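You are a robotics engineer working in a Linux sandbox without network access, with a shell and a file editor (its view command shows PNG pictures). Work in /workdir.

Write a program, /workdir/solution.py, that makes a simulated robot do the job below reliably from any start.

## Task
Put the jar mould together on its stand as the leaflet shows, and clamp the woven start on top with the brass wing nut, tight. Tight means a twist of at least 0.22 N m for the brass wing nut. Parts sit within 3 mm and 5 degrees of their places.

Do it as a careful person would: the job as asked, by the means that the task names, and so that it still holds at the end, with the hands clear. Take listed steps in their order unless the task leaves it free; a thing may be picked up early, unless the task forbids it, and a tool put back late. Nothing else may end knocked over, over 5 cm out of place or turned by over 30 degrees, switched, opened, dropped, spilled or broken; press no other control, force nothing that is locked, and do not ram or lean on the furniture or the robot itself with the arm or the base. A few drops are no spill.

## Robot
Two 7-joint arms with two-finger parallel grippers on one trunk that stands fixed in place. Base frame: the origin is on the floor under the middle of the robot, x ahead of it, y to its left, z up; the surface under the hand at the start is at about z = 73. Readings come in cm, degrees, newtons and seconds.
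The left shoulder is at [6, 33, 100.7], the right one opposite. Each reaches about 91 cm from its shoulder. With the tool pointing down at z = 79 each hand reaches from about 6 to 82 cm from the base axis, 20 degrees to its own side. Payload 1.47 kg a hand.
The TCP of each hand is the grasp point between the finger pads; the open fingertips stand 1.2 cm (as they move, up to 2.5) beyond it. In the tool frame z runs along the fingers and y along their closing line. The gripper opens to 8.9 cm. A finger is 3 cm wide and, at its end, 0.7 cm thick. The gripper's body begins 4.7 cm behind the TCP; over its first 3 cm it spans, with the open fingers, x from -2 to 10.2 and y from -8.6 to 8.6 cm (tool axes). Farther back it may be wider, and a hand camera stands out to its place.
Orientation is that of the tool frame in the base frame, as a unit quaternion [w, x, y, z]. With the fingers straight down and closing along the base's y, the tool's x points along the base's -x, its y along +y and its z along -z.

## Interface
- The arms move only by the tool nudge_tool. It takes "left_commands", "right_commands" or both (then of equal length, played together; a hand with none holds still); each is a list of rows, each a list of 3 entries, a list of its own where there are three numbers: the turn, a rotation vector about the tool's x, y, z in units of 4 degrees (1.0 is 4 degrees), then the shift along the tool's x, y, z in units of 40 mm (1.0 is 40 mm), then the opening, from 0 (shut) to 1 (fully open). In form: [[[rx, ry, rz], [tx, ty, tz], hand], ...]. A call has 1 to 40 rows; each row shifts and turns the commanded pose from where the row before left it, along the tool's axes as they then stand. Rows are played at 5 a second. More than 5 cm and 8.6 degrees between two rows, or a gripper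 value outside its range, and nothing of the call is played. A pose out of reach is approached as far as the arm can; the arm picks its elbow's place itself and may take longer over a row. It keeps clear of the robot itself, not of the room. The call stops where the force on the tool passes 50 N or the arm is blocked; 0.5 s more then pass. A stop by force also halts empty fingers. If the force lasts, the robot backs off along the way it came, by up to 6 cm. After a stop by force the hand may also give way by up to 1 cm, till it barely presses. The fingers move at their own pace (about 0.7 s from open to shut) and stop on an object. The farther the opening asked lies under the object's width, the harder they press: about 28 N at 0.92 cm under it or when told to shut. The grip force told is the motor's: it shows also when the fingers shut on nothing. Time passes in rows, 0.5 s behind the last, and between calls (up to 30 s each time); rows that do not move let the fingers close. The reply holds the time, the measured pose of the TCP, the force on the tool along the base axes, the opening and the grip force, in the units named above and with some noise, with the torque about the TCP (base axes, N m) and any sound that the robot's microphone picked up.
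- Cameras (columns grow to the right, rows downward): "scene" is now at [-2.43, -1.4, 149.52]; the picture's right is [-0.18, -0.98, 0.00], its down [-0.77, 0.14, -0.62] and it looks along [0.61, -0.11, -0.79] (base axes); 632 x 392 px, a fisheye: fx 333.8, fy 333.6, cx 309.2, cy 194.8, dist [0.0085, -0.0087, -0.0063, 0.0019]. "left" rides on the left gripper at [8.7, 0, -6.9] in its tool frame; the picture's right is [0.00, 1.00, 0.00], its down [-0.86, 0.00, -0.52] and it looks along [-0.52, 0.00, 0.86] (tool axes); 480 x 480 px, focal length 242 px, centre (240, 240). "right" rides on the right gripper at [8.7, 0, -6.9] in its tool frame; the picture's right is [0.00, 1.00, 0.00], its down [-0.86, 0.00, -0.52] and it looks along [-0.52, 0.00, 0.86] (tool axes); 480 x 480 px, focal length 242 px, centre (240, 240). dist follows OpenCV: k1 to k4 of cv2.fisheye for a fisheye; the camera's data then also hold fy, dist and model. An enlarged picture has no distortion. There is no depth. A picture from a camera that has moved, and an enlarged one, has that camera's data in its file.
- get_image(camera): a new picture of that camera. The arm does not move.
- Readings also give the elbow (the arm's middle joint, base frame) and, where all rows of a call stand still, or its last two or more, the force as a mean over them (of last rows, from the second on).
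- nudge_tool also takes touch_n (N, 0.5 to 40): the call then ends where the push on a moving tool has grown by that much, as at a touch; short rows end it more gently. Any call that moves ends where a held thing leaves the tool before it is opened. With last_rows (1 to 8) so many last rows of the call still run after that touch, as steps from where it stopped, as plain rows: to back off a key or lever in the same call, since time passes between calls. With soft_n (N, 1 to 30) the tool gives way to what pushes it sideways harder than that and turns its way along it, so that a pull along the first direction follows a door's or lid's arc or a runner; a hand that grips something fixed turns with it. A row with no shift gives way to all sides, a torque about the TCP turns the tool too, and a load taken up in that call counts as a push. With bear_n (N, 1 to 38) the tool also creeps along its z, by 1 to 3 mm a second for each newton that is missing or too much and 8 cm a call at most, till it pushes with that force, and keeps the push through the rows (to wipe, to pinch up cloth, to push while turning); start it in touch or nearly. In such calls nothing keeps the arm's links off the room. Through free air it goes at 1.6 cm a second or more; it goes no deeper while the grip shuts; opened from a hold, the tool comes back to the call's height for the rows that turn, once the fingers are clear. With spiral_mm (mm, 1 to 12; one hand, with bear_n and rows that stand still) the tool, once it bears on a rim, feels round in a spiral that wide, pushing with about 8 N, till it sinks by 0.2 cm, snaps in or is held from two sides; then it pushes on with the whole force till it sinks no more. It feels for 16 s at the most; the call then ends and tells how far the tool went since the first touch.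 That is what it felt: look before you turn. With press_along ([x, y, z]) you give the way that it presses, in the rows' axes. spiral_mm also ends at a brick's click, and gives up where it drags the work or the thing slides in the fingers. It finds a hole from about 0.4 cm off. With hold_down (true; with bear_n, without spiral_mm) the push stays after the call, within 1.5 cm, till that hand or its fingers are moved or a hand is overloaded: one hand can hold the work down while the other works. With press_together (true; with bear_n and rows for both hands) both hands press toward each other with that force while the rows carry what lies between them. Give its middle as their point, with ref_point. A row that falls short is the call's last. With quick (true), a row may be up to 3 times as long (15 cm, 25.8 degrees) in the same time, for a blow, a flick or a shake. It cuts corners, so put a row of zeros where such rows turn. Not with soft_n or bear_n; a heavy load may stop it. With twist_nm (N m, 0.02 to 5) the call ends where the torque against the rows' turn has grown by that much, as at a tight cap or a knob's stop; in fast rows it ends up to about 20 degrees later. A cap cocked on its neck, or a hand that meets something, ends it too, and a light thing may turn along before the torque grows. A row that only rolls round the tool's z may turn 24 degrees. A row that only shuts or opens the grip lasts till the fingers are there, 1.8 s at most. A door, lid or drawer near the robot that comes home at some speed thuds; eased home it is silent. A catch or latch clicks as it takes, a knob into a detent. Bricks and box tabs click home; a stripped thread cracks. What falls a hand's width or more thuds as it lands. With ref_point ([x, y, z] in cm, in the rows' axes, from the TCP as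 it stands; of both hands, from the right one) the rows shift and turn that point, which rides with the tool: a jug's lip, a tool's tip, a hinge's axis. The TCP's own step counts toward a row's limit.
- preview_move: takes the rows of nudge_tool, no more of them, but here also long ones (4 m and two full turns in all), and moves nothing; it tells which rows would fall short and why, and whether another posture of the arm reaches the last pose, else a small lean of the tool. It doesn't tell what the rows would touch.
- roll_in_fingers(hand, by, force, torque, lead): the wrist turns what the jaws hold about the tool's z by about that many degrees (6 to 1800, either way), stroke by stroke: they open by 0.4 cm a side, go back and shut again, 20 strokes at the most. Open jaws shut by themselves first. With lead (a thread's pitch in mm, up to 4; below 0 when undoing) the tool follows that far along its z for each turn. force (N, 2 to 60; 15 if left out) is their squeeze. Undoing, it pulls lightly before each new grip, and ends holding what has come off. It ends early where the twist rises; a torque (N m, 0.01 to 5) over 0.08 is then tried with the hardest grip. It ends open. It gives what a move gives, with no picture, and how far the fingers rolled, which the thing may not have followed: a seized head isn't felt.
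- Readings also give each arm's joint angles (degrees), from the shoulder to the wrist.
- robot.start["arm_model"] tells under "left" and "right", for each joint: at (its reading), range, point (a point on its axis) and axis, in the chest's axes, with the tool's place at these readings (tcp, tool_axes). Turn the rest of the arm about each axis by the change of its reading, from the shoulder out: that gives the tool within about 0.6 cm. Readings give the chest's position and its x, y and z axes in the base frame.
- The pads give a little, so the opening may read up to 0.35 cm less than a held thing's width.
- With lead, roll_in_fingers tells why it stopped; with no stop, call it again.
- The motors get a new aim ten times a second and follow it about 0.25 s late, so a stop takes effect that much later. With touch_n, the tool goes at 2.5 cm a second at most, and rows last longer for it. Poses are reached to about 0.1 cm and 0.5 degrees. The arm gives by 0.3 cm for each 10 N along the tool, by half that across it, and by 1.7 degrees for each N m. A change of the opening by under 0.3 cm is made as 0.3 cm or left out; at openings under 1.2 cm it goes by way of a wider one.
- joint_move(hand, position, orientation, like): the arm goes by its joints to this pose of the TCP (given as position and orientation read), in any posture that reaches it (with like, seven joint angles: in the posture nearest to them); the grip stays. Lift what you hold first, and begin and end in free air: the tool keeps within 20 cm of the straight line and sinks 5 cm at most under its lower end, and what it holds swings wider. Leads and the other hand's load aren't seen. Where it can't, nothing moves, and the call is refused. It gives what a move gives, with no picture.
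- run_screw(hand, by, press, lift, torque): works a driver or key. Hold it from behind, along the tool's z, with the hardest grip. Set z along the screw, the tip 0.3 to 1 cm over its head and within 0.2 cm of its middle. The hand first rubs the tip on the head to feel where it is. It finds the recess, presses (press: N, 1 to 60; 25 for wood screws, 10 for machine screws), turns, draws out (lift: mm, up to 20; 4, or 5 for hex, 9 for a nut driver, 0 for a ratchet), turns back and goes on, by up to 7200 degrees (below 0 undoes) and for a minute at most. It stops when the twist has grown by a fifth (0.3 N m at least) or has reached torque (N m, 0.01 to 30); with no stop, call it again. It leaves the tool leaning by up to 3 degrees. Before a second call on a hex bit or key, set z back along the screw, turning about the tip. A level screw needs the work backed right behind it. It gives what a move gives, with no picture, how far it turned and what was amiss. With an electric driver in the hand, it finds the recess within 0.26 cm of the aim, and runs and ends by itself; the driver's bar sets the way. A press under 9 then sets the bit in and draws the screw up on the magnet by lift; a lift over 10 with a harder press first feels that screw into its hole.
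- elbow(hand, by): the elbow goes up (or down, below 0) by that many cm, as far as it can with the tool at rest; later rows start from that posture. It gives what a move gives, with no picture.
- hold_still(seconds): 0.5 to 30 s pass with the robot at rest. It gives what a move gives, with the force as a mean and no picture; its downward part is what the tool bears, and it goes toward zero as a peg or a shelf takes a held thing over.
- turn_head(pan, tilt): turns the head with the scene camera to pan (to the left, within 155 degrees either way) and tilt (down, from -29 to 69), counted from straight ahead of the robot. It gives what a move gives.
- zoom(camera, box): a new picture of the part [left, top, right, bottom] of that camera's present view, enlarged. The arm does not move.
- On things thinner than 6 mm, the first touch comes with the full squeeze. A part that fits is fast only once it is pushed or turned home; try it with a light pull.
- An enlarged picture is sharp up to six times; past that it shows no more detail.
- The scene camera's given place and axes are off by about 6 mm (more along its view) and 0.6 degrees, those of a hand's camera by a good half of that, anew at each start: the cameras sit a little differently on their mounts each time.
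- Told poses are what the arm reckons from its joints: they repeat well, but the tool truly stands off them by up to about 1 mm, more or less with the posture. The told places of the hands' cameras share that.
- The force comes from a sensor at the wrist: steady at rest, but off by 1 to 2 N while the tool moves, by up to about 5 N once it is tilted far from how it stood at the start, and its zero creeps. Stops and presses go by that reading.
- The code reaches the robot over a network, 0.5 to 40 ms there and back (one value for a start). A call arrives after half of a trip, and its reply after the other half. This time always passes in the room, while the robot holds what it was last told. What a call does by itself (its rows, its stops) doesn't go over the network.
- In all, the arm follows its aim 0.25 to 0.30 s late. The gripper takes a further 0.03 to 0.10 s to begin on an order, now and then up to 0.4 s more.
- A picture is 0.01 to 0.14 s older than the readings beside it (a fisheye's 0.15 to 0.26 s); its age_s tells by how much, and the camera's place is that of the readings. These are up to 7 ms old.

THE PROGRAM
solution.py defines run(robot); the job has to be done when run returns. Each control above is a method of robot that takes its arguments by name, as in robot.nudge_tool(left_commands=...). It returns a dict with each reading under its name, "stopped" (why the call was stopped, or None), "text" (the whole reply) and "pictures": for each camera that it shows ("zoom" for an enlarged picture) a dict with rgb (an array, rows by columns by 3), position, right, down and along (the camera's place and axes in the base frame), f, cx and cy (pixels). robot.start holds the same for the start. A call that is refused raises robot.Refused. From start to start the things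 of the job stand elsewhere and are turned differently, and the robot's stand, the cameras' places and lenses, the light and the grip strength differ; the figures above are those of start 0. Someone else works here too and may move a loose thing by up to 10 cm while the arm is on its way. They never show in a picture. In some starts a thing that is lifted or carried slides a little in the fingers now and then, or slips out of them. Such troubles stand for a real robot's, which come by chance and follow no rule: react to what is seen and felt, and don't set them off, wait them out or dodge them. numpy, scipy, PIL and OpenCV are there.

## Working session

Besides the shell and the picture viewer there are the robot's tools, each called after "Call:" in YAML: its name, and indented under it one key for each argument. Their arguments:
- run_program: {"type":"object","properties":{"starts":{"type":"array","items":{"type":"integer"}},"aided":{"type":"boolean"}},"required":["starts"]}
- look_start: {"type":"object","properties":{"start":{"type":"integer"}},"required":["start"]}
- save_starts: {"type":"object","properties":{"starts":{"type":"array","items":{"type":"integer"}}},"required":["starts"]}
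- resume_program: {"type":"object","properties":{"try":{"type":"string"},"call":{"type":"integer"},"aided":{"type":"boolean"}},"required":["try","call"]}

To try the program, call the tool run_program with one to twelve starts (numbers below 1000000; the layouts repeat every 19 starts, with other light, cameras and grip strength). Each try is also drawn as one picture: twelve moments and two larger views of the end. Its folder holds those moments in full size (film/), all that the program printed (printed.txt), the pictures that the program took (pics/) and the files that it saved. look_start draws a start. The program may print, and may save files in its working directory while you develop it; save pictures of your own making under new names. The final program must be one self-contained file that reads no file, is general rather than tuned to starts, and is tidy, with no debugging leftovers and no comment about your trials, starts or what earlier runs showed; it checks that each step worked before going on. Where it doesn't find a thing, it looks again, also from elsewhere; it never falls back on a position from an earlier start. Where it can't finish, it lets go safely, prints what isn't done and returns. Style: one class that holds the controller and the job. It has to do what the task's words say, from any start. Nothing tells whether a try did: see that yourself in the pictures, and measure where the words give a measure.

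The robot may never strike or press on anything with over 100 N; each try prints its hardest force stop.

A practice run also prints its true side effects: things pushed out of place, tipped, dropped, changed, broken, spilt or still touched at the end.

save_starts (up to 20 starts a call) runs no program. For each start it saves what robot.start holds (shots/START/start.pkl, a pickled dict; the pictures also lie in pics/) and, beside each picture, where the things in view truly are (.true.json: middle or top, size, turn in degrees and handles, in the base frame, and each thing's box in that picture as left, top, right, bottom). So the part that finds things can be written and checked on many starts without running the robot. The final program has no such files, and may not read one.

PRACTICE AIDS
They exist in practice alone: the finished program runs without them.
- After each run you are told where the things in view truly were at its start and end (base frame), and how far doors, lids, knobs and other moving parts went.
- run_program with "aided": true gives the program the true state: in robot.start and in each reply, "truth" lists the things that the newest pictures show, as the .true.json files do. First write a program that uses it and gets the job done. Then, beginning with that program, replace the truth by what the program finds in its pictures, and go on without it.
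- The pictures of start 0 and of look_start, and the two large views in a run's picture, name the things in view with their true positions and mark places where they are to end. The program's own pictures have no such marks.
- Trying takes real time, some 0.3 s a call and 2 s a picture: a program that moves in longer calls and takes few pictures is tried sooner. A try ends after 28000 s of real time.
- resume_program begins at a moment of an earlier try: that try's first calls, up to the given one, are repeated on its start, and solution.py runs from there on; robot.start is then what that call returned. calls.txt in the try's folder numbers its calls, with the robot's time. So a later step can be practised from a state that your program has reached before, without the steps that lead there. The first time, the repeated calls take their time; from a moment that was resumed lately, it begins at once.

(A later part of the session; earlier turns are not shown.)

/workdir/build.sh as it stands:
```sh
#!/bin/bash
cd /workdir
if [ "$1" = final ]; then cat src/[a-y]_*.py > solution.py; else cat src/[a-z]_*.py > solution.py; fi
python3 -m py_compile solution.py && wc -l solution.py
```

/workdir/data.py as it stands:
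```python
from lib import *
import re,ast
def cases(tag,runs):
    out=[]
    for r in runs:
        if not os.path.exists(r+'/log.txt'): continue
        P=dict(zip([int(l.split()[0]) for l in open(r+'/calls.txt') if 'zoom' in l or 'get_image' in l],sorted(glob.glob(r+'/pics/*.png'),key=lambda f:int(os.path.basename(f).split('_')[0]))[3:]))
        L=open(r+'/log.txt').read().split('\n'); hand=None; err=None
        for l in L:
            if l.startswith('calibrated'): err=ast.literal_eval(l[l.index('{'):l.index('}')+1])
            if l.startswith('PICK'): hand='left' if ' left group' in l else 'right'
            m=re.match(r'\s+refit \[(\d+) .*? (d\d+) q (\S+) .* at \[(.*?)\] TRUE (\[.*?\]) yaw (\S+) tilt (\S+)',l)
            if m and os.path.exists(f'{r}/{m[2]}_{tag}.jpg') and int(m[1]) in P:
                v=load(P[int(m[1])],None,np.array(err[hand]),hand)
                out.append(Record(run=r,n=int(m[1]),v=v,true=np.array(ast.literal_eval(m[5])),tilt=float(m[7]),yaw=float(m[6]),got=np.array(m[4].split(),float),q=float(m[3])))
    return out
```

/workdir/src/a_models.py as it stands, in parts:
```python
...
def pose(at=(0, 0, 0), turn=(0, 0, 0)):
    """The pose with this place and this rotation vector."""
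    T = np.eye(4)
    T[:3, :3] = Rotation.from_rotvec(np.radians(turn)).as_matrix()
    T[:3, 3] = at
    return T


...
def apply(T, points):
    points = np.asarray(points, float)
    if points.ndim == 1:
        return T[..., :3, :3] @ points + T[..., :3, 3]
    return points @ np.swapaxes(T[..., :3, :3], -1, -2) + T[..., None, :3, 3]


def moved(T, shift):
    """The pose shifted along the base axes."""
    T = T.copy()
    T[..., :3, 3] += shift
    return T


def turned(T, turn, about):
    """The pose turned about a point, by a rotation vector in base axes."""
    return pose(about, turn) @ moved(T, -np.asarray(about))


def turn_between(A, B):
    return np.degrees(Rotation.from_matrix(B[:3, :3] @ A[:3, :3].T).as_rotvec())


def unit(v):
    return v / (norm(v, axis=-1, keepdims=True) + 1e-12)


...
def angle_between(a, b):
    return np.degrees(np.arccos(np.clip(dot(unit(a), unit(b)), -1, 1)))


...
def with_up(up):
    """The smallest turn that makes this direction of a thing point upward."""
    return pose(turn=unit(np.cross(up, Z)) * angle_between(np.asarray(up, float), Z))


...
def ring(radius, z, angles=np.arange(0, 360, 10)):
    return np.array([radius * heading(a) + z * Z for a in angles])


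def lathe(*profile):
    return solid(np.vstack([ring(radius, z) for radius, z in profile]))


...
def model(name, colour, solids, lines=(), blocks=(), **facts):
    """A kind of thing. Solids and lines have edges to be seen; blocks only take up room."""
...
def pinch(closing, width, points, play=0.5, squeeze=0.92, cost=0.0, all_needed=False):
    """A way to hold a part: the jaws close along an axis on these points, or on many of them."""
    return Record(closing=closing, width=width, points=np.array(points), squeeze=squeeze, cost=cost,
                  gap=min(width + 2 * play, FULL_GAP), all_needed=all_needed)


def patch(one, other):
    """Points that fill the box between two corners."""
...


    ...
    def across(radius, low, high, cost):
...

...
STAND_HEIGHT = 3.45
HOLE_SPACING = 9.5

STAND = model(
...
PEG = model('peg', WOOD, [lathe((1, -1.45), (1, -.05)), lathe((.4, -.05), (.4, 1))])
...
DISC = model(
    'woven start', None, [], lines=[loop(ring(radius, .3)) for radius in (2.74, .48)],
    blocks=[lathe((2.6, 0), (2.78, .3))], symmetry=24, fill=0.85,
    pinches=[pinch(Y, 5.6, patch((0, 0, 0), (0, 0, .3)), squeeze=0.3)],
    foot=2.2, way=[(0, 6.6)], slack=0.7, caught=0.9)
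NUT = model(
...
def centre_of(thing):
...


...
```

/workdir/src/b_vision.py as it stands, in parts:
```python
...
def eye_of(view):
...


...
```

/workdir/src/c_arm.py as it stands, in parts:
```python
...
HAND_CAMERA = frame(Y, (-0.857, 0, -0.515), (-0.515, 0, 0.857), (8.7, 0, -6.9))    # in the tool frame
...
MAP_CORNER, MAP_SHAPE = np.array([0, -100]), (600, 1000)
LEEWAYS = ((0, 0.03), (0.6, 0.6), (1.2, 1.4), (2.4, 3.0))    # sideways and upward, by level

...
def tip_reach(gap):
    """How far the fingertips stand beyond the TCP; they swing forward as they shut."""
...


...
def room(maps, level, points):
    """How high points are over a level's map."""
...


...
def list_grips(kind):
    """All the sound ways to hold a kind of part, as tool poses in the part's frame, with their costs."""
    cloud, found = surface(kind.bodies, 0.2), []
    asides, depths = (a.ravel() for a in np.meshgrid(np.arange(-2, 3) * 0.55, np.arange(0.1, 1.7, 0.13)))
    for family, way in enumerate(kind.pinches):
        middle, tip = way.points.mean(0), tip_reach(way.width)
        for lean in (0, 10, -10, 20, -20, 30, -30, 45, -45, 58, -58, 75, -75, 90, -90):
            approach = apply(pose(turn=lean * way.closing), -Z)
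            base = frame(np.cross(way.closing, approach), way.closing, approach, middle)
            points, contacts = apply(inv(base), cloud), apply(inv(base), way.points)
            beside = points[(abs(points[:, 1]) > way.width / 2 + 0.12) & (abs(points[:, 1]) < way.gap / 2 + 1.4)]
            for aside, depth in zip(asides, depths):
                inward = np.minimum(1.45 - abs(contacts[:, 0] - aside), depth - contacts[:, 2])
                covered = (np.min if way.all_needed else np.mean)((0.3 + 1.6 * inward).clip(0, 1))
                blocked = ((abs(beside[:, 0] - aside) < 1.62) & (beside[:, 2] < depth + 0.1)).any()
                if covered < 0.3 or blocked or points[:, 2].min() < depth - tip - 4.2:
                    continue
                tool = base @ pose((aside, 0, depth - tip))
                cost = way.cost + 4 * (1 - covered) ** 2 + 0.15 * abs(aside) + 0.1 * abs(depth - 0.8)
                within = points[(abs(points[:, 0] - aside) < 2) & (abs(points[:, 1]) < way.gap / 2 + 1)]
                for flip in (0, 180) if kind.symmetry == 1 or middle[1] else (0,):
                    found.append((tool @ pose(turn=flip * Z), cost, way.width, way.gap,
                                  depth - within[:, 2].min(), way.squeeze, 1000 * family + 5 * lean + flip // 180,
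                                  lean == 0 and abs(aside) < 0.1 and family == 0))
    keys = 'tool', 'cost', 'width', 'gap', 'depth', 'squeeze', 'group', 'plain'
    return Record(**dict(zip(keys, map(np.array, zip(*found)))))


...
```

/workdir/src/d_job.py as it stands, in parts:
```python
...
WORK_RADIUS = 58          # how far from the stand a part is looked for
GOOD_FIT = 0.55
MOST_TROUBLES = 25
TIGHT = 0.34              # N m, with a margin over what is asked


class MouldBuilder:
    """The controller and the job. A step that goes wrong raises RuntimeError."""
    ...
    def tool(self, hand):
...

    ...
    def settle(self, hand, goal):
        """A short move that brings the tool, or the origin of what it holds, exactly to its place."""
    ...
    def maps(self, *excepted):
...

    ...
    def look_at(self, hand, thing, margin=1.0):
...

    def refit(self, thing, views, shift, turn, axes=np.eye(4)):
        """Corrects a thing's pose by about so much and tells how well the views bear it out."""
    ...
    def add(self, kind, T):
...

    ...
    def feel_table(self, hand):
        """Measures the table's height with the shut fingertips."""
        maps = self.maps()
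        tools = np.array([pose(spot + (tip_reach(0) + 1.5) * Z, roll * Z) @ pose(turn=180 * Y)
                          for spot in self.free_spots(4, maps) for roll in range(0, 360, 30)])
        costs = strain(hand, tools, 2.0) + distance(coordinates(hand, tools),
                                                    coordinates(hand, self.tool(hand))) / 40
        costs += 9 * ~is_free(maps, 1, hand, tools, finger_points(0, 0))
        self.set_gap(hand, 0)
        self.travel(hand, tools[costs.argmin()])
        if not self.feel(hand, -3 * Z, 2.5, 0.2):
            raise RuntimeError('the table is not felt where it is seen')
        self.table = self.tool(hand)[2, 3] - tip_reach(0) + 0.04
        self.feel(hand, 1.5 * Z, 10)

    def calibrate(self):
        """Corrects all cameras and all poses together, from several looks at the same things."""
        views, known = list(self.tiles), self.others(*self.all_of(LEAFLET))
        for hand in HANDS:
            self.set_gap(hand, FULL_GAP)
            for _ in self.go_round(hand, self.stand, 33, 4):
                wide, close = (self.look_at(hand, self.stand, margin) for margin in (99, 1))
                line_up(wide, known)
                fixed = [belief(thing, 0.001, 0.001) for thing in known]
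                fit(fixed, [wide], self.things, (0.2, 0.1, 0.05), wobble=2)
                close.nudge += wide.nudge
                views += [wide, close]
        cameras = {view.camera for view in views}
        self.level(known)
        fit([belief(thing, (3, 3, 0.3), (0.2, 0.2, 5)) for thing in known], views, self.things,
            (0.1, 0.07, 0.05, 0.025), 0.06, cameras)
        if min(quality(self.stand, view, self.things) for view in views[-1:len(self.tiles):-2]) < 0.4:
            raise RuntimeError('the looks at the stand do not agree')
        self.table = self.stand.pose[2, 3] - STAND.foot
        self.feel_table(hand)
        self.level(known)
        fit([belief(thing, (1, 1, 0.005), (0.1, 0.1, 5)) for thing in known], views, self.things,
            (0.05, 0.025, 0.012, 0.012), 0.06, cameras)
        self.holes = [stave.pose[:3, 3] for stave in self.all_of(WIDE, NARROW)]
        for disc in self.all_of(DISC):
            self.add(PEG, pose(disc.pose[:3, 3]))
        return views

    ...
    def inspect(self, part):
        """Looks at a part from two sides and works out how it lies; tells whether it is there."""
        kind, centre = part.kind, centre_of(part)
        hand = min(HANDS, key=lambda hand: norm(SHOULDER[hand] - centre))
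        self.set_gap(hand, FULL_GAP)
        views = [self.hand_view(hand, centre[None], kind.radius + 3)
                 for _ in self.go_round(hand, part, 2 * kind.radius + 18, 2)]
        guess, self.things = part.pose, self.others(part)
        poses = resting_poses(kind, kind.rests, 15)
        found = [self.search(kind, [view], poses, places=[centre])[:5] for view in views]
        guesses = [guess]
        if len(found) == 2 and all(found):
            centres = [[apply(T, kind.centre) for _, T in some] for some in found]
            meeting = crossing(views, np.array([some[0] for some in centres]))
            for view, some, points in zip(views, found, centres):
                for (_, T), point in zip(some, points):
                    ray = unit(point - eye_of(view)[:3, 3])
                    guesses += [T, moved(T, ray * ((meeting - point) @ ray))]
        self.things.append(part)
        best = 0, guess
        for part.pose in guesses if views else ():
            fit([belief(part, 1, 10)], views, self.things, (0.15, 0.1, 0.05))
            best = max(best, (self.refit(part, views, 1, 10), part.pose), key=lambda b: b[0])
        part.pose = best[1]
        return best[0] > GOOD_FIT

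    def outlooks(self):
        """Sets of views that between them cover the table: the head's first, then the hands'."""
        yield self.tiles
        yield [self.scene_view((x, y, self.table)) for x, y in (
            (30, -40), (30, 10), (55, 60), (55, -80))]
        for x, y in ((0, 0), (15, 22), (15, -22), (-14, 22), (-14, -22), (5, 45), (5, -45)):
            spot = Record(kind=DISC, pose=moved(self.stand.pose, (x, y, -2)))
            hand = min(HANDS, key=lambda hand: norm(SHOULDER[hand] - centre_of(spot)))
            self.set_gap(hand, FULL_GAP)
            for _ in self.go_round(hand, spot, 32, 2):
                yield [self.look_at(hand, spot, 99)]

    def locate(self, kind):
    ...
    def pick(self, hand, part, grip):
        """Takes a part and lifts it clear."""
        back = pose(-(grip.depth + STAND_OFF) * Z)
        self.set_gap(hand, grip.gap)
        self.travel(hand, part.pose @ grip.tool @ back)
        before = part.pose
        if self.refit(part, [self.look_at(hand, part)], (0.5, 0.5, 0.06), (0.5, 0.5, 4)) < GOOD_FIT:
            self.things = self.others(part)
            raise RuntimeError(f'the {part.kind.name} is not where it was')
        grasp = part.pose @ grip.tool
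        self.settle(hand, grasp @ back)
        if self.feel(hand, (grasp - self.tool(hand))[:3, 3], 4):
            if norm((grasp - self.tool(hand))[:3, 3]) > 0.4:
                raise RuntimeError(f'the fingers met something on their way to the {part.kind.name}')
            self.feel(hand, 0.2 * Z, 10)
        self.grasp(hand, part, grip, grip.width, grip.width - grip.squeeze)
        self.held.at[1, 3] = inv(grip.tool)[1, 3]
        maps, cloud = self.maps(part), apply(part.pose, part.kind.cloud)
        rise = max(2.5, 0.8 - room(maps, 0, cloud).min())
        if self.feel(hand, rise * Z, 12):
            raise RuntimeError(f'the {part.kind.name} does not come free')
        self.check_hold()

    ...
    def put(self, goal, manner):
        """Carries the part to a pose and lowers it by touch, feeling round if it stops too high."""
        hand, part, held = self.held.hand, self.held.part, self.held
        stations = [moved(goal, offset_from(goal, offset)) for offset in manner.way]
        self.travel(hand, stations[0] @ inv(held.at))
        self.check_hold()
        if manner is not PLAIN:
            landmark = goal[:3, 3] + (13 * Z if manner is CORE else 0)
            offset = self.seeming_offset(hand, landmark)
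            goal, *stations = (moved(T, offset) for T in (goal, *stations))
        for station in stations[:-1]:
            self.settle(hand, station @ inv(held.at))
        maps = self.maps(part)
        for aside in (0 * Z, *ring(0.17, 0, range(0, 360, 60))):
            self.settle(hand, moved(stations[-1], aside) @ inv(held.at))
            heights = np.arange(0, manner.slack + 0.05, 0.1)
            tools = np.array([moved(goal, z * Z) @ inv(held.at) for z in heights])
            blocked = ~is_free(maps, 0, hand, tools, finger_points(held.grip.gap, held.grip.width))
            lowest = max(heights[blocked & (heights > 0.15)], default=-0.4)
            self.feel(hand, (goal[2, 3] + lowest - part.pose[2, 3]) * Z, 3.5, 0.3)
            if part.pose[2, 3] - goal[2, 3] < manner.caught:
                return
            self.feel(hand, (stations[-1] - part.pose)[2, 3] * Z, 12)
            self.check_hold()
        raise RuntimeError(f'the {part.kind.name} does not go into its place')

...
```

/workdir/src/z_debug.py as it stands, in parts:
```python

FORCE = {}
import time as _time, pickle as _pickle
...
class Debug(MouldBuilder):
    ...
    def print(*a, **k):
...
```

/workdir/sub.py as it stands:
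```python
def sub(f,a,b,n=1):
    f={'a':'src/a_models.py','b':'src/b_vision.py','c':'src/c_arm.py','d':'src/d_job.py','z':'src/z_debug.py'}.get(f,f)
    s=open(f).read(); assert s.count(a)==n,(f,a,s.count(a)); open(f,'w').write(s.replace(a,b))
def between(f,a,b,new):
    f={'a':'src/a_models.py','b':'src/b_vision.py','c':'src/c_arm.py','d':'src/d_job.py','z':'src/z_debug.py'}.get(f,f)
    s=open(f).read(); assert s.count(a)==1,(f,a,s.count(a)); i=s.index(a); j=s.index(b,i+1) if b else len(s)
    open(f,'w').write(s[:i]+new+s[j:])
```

View /tmp/o55.png

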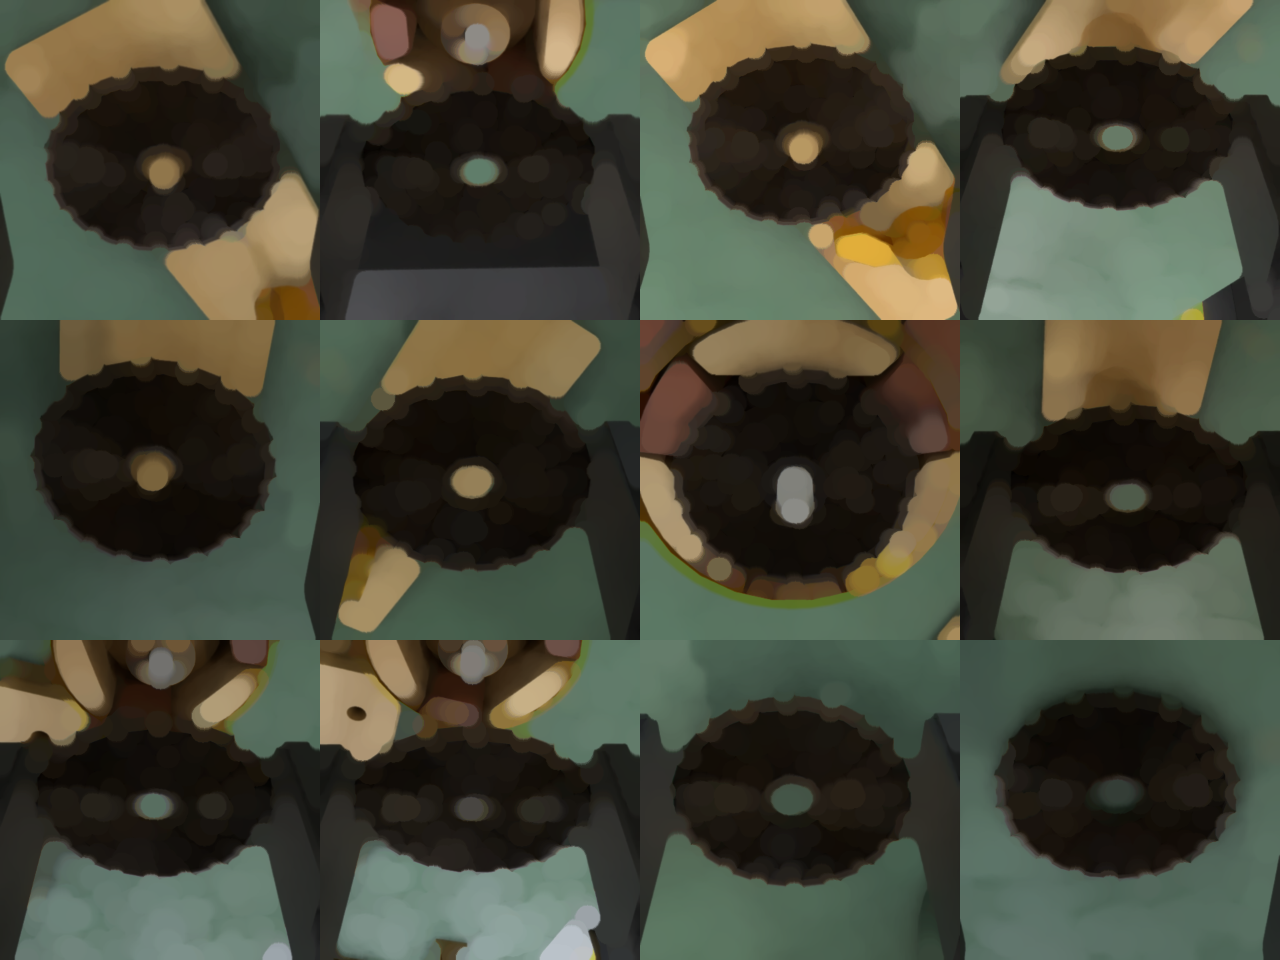

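```bash
cd /workdir && export OMP_NUM_THREADS=1 OPENBLAS_NUM_THREADS=1 && cat > t13.py <<'E'
from data import *
C=[c for c in cases('wove',sorted(glob.glob('runs/02[5-8]*'))) if c.tilt<2.5]
B=MouldBuilder.__new__(MouldBuilder); B.things=[]
def test(kind,name,spread):
    E=[];Q=[];TL=[]
    rng=np.random.default_rng(0)
    for c in C:
        c.v.likeness={}
        for k in range(2):
            t=Record(kind=kind,pose=pose(c.true-(0,0,.2)+rng.normal(0,.2,3)*(1,1,.1)))
            Q.append(B.refit(t,[c.v],spread,(1,1,1)))
            ray=unit(c.true-eye_of(c.v)[:3,3]); e=t.pose[:3,3]+(0,0,.2)-c.true
            E.append([e@unit(ray*(1,1,0)),e@eye_of(c.v)[:3,0],e[2]]); TL.append(angle_between(t.pose[:3,2],Z))
    E=np.array(E); print(name,spread,'mean',E.mean(0).round(2),'sd',E.std(0).round(2),'max',abs(E).max(0).round(2),'q %.2f min %.2f tilt %.1f'%(np.mean(Q),min(Q),np.mean(TL)),'rep',np.abs(E[::2]-E[1::2]).mean(0).round(3))
for sp in (.4,(.4,.4,.02)):
  test(DISC,'old',sp)
  for R in (2.8,2.83,2.86):
    d=.2
    k=model('woven start',None,[lathe((R-d,0),(R-.03,.1),(R,.2),(R-.03,.3),(R-d,.4))],fill=.85)
    test(k,f'R{R} d{d}',sp)
E
python3 t13.py
```

```text
old 0.4 mean [-0.04  0.05  0.05] sd [0.18 0.07 0.13] max [0.41 0.18 0.32] q 0.70 min 0.53 tilt 1.3 rep [0.145 0.057 0.08 ]
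R2.8 d0.2 0.4 mean [0.   0.05 0.02] sd [0.15 0.07 0.14] max [0.73 0.31 0.52] q 0.71 min 0.60 tilt 1.0 rep [0.089 0.054 0.098]
R2.83 d0.2 0.4 mean [ 0.05  0.04 -0.03] sd [0.12 0.06 0.11] max [0.5  0.18 0.38] q 0.70 min 0.58 tilt 0.9 rep [0.051 0.027 0.041]
R2.86 d0.2 0.4 mean [ 0.11  0.03 -0.11] sd [0.1  0.07 0.12] max [0.53 0.2  0.5 ] q 0.70 min 0.60 tilt 0.9 rep [0.052 0.02  0.05 ]
old (0.4, 0.4, 0.02) mean [-0.02  0.04  0.01] sd [0.14 0.08 0.02] max [0.41 0.22 0.07] q 0.68 min 0.54 tilt 1.4 rep [0.126 0.069 0.023]
R2.8 d0.2 (0.4, 0.4, 0.02) mean [0.   0.04 0.01] sd [0.12 0.07 0.03] max [0.28 0.18 0.08] q 0.69 min 0.52 tilt 1.1 rep [0.062 0.037 0.024]
R2.83 d0.2 (0.4, 0.4, 0.02) mean [0.02 0.03 0.  ] sd [0.12 0.06 0.03] max [0.41 0.15 0.07] q 0.68 min 0.53 tilt 0.8 rep [0.041 0.027 0.018]
R2.86 d0.2 (0.4, 0.4, 0.02) mean [ 0.04  0.03 -0.02] sd [0.11 0.06 0.02] max [0.34 0.16 0.07] q 0.65 min 0.41 tilt 0.9 rep [0.045 0.017 0.023]
```

```bash
cd /workdir && python3 - <<'E'
from sub import *
between('a',"    'woven start', None, []","    foot=2.2","""    'woven start', None, [lathe((2.62, 0), (2.79, .1), (2.82, .2), (2.79, .3), (2.62, .4))],
    symmetry=24, fill=0.85, pinches=[pinch(Y, 5.65, patch((0, 0, 0), (0, 0, .3)), squeeze=0.35)],
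""")
sub('a',"HOLE_SPACING = 9.5\n","")
sub('c',"LEEWAYS = ((0, 0.03),","LEEWAYS = ((0, -0.06),")
sub('c',"np.arange(0.1, 1.7, 0.13)","np.arange(0.07, 1.7, 0.13)")
sub('d',"tip_reach(0) + 0.04","tip_reach(0)")
sub('d',"""        part.pose = best[1]
        return best[0] > GOOD_FIT
""","""        part.pose = best[1]
        if best[0] > GOOD_FIT and self.ground(part):
            self.refit(part, views, (0.3, 0.3, 0.01), (0.2, 0.2, 3))
        return best[0] > GOOD_FIT

    def ground(self, part):
        \"\"\"Sets a part's pose down on what it stands on, and level if it nearly is; tells if it could.\"\"\"
        T, axis = part.pose, part.pose[:3, 2] * np.sign(part.pose[2, 2])
        if angle_between(axis, Z) < 7:
            T = turned(T, turn_between(np.eye(4), with_up(axis)), centre_of(part))
        height = room(self.maps(part), 0, apply(T, part.kind.corners)).min() + LEEWAYS[0][1]
        if abs(height) < 0.45:
            part.pose = moved(T, -height * Z)
        return abs(height) < 0.45
""")
sub('d',"""        before = part.pose
        if self.refit(part, [self.look_at(hand, part)], (0.5, 0.5, 0.06), (0.5, 0.5, 4))""","""        if self.refit(part, [self.look_at(hand, part)], (0.5, 0.5, 0.03), (0.5, 0.5, 4))""")
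sub('d',"""        for aside in (0 * Z, *ring(0.17, 0, range(0, 360, 60))):
            self.settle(hand, moved(stations[-1], aside) @ inv(held.at))
""","""        sideways = unit(np.cross(Z, centre_of(part) - (self.tool(hand) @ HAND_CAMERA)[:3, 3]))
        for ahead, aside in FEELING_ROUND:
            shift = ahead * np.cross(sideways, Z) + aside * sideways
            self.settle(hand, moved(stations[-1], shift) @ inv(held.at))
""")
sub('d',"GOOD_FIT = 0.55\n","""GOOD_FIT = 0.55
# Offsets to try for a part that sticks: along the camera's view, where it is least sure, and across.
FEELING_ROUND = ((0, 0), (.2, 0), (-.2, 0), (0, .18), (0, -.18), (.4, 0), (-.4, 0), (.2, .2), (-.2, -.2))
""")
sub('d',"""            self.add(PEG, pose(disc.pose[:3, 3]))""","""            self.add(PEG, pose(disc.pose[:3, 3]))""")
sub('z',"FORCE = {}","FORCE = {'wide stave':1,'narrow stave':1,'core':1,'hoop':1,'woven start':1,'wing nut':1}")
E
grep -n "DISC" src/*.py | cut -c1-150; ./build.sh; export OMP_NUM_THREADS=1; cat t10.py | head -40
```

```text
src/a_models.py:252:DISC = model(
src/d_job.py:4:PARTS = (WIDE, NARROW, CORE, HOOP, DISC, NUT)
src/d_job.py:272:        if disc := self.find_laid_out(DISC):
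src/d_job.py:314:        for disc in self.all_of(DISC):
src/d_job.py:368:            spot = Record(kind=DISC, pose=moved(self.stand.pose, (x, y, -2)))
src/d_job.py:416:            (CORE, 0), (HOOP, 10), (DISC, 11.75), (NUT, 12.95))]
src/d_job.py:467:            goals = twins(DISC, seat.pose)
1854 solution.py
from t6 import *
rng=np.random.default_rng(int(sys.argv[1]))
for trial in range(int(sys.argv[2])):
    n=rng.integers(19); setup(n); k=rng.choice([0,1,2,3,4,5,6,6,7,7,8,8,9,9]); 
    for seat in B.seats[:k]:
        loose=[p for p in B.all_of(seat.kind) if not B.is_seated(p)]
        min(loose,key=lambda p:norm(centre_of(p)-centre_of(seat))).pose=seat.pose
    seat=B.seats[k]; part=min([p for p in B.all_of(seat.kind) if not B.is_seated(p)],key=lambda p:norm(centre_of(p)-centre_of(seat)))
    maps=B.maps(part); r=rng.integers(len(part.kind.rests)); a,b=centre_of(part),centre_of(seat)
    while True:
        T=pose(turn=rng.uniform(0,360)*Z)@resting_poses(part.kind,[part.kind.rests[r]],30)[0]
        c=a+(b-a)*rng.uniform()+rng.normal(0,6,3); c[2]=73
        T=moved(T,c-apply(T,part.kind.centre)*(1,1,0))
        if part.kind.symmetry==1 and r==0: r=1; continue
        if room(maps,0,apply(T,surface(part.kind.bodies,.3))).min()>-.1 and c[0]>B.stand.pose[0,3]-24: break
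    part.pose=T; out=[]
    for _ in range(5):
        ms=B.moves(part,seat)
        if not ms: out.append('NONE'); break
        m=ms[0]; out.append(desc(m,part)[4:]); g=m.grip; part.pose=m.start; back=pose(-(g.depth+STAND_OFF)*Z)
        if find_route(B.maps(),m.hand,PARK[m.hand],m.start@g.tool@back,g.gap,np.zeros((0,3)),1) is None: out[-1]+='!in'
        gate=moved(m.goal,offset_from(m.goal,m.manner.way[0]))
        if find_route(B.maps(part),m.hand,moved(m.start@g.tool,2.5*Z),gate@g.tool,g.width,apply(inv(g.tool),part.kind.cloud),1) is None: out[-1]+='!carry'
        part.pose=m.goal
        if m.manner is not PLAIN: break
    print(n,k,part.kind.name[:4],'rest',r,(c-B.stand.pose[:3,3])[:2].round(),*out,flush=True)
```

Call:
run_program:
  starts: [15,2,4]
  aided: true

```text
start 15: the program ran to its end; ended at 2401 s after 1087 calls; force stops 3, the hardest at 65 N; side effects: none; picture: runs/029_start15/film.png
truly, at the start (base frame, cm): wide mould stave middle [53.5, 29.0, 80.3], turned -180.0 degrees; narrow key stave middle [53.5, -24.0, 80.3], turned -180.0 degrees; wide mould stave middle [53.5, 19.5, 80.3], turned -180.0 degrees; narrow key stave middle [53.5, -33.5, 80.3], turned 180.0 degrees; wide mould stave middle [53.5, 10.0, 80.3], turned -180.0 degrees; narrow key stave middle [53.5, -43.0, 80.3], turned 180.0 degrees; round mould core middle [35.3, 13.5, 78.9], turned -97.0 degrees; brass neck hoop middle [68.3, 27.6, 73.8], turned 119.0 degrees; woven jar start middle [38.0, -27.0, 75.4], turned 90.0 degrees; brass wing nut middle [38.0, -35.5, 75.0], turned -90.0 degrees; split rim peg middle [37.0, 51.6, 76.4], turned 0.0 degrees; split rim peg middle [37.0, 55.0, 76.4], turned 0.0 degrees
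truly, at the end (base frame, cm): wide mould stave middle [69.8, -39.8, 74.8], turned -90.0 degrees; narrow key stave middle [54.4, 29.3, 80.3], turned 30.0 degrees; wide mould stave middle [52.8, -4.8, 81.7], turned 30.0 degrees; narrow key stave middle [49.0, -2.6, 81.7], turned 91.0 degrees; wide mould stave middle [49.0, -11.3, 81.7], turned -90.0 degrees; narrow key stave middle [61.9, -9.1, 74.9], turned 104.0 degrees; round mould core middle [35.3, 13.5, 78.9], turned -97.0 degrees; brass neck hoop middle [68.3, 27.6, 73.8], turned 119.0 degrees; woven jar start middle [34.8, -28.9, 74.3], turned 142.0 degrees; brass wing nut middle [37.7, -36.4, 75.0], turned -59.0 degrees; split rim peg middle [37.0, 51.6, 76.4], turned 0.0 degrees; split rim peg middle [37.0, 55.0, 76.4], turned 0.0 degrees; split rim peg middle [37.0, 58.4, 76.4], turned 0.0 degrees; split rim peg middle [37.0, 61.8, 76.4], turned 0.0 degrees; split rim peg middle [37.0, 65.2, 76.4], turned 0.0 degrees; split rim peg middle [37.0, 68.6, 76.4], turned 0.0 degrees
Trouble: the wide stave slipped out of the fingers.
Trouble: the wide stave slipped out of the fingers.
Trouble: the wide stave slipped out of the fingers.
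Trouble: the wide stave is not as it was in the fingers.
Trouble: the narrow stave slipped out of the fingers.
Trouble: the narrow stave slipped out of the fingers.
Trouble: the fingers met something on their way to the narrow stave.
Trouble: the wide stave is not where it was.
Trouble: the wide stave is not where it was.
Trouble: the wide stave is not where it was.
Trouble: the wide stave is not where it was.
Trouble: the wide stave slipped out of the fingers.
Trouble: the wide stave is not where it was.
Trouble: the wide stave is not where it was.
Trouble: the wide stave is not where it was.
Trouble: the wide stave is not where it was.
Trouble: the fingers met something on their way to the wide stave.
Trouble: the fingers met something on their way to the wide stave.
Trouble: the fingers met something on their way to the wide stave.
Trouble: the fingers met something on their way to the wide stave.
Trouble: the fingers met something on their way to the wide stave.
Not done: wide stave not seen in its place, narrow stave not seen in its place, narrow stave not seen in its place, core not seen in its place, hoop not seen in its place, woven start not seen in its place, wing nut not seen in its place, wing nut not tight

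start 2: the program ran to its end; ended at 1850 s after 953 calls; force stops 0; side effects: none; picture: runs/029_start2/film.png
truly, at the start (base frame, cm): wide mould stave middle [63.4, 19.0, 80.3], turned -180.0 degrees; narrow key stave middle [63.5, -34.0, 80.3], turned -180.0 degrees; wide mould stave middle [63.4, 9.5, 80.3], turned -180.0 degrees; narrow key stave middle [63.5, -43.5, 80.3], turned -180.0 degrees; wide mould stave middle [63.5, 0.0, 80.3], turned -180.0 degrees; narrow key stave middle [63.5, -53.0, 80.3], turned -180.0 degrees; round mould core middle [54.0, 11.1, 78.9], turned -131.0 degrees; brass neck hoop middle [43.1, -26.9, 73.8], turned -106.0 degrees; woven jar start middle [48.0, -37.0, 75.4], turned 90.0 degrees; brass wing nut middle [48.0, -45.5, 75.0], turned -90.0 degrees
truly, at the end (base frame, cm): wide mould stave middle [55.2, -14.8, 81.7], turned 150.0 degrees; narrow key stave middle [55.2, -19.2, 81.7], turned -150.0 degrees; wide mould stave middle [62.8, -14.8, 81.6], turned 30.0 degrees; narrow key stave middle [59.0, -12.6, 81.7], turned 90.0 degrees; wide mould stave middle [59.0, -21.3, 81.6], turned -90.0 degrees; round mould core middle [59.1, -16.9, 82.3], turned -167.0 degrees; brass neck hoop middle [59.0, -17.0, 87.2], turned -37.0 degrees; woven jar start middle [59.1, -17.0, 88.4], turned 84.0 degrees; brass wing nut middle [59.0, -17.0, 89.8], turned 118.0 degrees; split rim peg middle [47.0, 48.4, 76.4], turned 0.0 degrees; split rim peg middle [47.0, 51.8, 76.4], turned 0.0 degrees; split rim peg middle [47.0, 45.0, 76.4], turned 0.0 degrees; split rim peg middle [47.0, 55.2, 76.4], turned 0.0 degrees; split rim peg middle [47.0, 41.6, 76.4], turned 0.0 degrees; split rim peg middle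 [47.0, 58.6, 76.4], turned 0.0 degrees; split rim peg middle [47.0, 62.0, 76.4], turned 0.0 degrees
Trouble: the wide stave slipped out of the fingers.
Trouble: the fingers met something on their way to the wide stave.
Trouble: the wide stave slipped out of the fingers.
Trouble: the wide stave slipped out of the fingers.
Trouble: the narrow stave slipped out of the fingers.
Trouble: the narrow stave is not as it was in the fingers.
Trouble: the fingers did not get the narrow stave.
Trouble: the narrow stave slipped out of the fingers.
Trouble: the fingers met something on their way to the narrow stave.
Trouble: the fingers met something on their way to the narrow stave.
Trouble: the fingers met something on their way to the narrow stave.
Trouble: the narrow stave slipped out of the fingers.
Trouble: the left hand did not get through.
Trouble: the core slipped out of the fingers.
Trouble: the hoop slipped out of the fingers.
Trouble: the woven start slipped out of the fingers.
Trouble: the wing nut slipped out of the fingers.
The mould is together and the wing nut is tight.

start 4: the program ran to its end; ended at 2486 s after 1247 calls; force stops 0; side effects: none; picture: runs/029_start4/film.png
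truly, at the start (base frame, cm): wide mould stave middle [58.4, 19.0, 80.3], turned -180.0 degrees; narrow key stave middle [58.5, -34.0, 80.3], turned -180.0 degrees; wide mould stave middle [58.4, 9.5, 80.3], turned -180.0 degrees; narrow key stave middle [58.5, -43.5, 80.3], turned -180.0 degrees; wide mould stave middle [58.5, 0.0, 80.3], turned -180.0 degrees; narrow key stave middle [58.5, -53.0, 80.3], turned -180.0 degrees; round mould core middle [40.8, -21.3, 78.9], turned 39.0 degrees; brass neck hoop middle [37.0, 6.3, 73.8], turned 59.0 degrees; woven jar start middle [43.0, -37.0, 75.4], turned 90.0 degrees; brass wing nut middle [43.0, -45.5, 75.0], turned -90.0 degrees
truly, at the end (base frame, cm): wide mould stave middle [50.2, -14.8, 81.6], turned 149.0 degrees; narrow key stave middle [50.2, -19.2, 81.6], turned -150.0 degrees; wide mould stave middle [57.8, -14.8, 81.6], turned 30.0 degrees; narrow key stave middle [54.0, -12.6, 81.7], turned 90.0 degrees; wide mould stave middle [54.0, -21.3, 81.6], turned -90.0 degrees; round mould core middle [53.9, -17.0, 82.3], turned -76.0 degrees; brass neck hoop middle [54.0, -17.0, 87.2], turned 98.0 degrees; woven jar start middle [54.2, -17.1, 88.4], turned 118.0 degrees; brass wing nut middle [54.0, -17.0, 89.8], turned -73.0 degrees; split rim peg middle [42.0, 48.4, 76.4], turned 0.0 degrees; split rim peg middle [42.0, 51.8, 76.4], turned 0.0 degrees; split rim peg middle [42.0, 45.0, 76.4], turned 0.0 degrees; split rim peg middle [42.0, 55.2, 76.4], turned 0.0 degrees; split rim peg middle [42.0, 41.6, 76.4], turned 0.0 degrees; split rim peg middle [42.0, 58.6, 76.4], turned 0.0 degrees; split rim peg middle [42.0, 62.0, 76.4], turned 0.0 degrees
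Trouble: the wide stave slipped out of the fingers.
Trouble: the wide stave is not as it was in the fingers.
Trouble: the wide stave is not where it was.
Trouble: the wide stave slipped out of the fingers.
Trouble: the fingers did not get the wide stave.
Trouble: the wide stave is not where it was.
Trouble: there is no free way for the right hand.
Trouble: there is no free way for the right hand.
Trouble: the wide stave is not where it was.
Trouble: there is no free way for the right hand.
Trouble: there is no free way for the right hand.
Trouble: the wide stave slipped out of the fingers.
Trouble: the narrow stave slipped out of the fingers.
Trouble: the narrow stave slipped out of the fingers.
Trouble: the narrow stave slipped out of the fingers.
Trouble: the core slipped out of the fingers.
Trouble: the core is not as it was in the fingers.
Trouble: the hoop slipped out of the fingers.
Trouble: the fingers did not get the woven start.
Trouble: the woven start slipped out of the fingers.
Trouble: the wing nut slipped out of the fingers.
The mould is together and the wing nut is tight.
```

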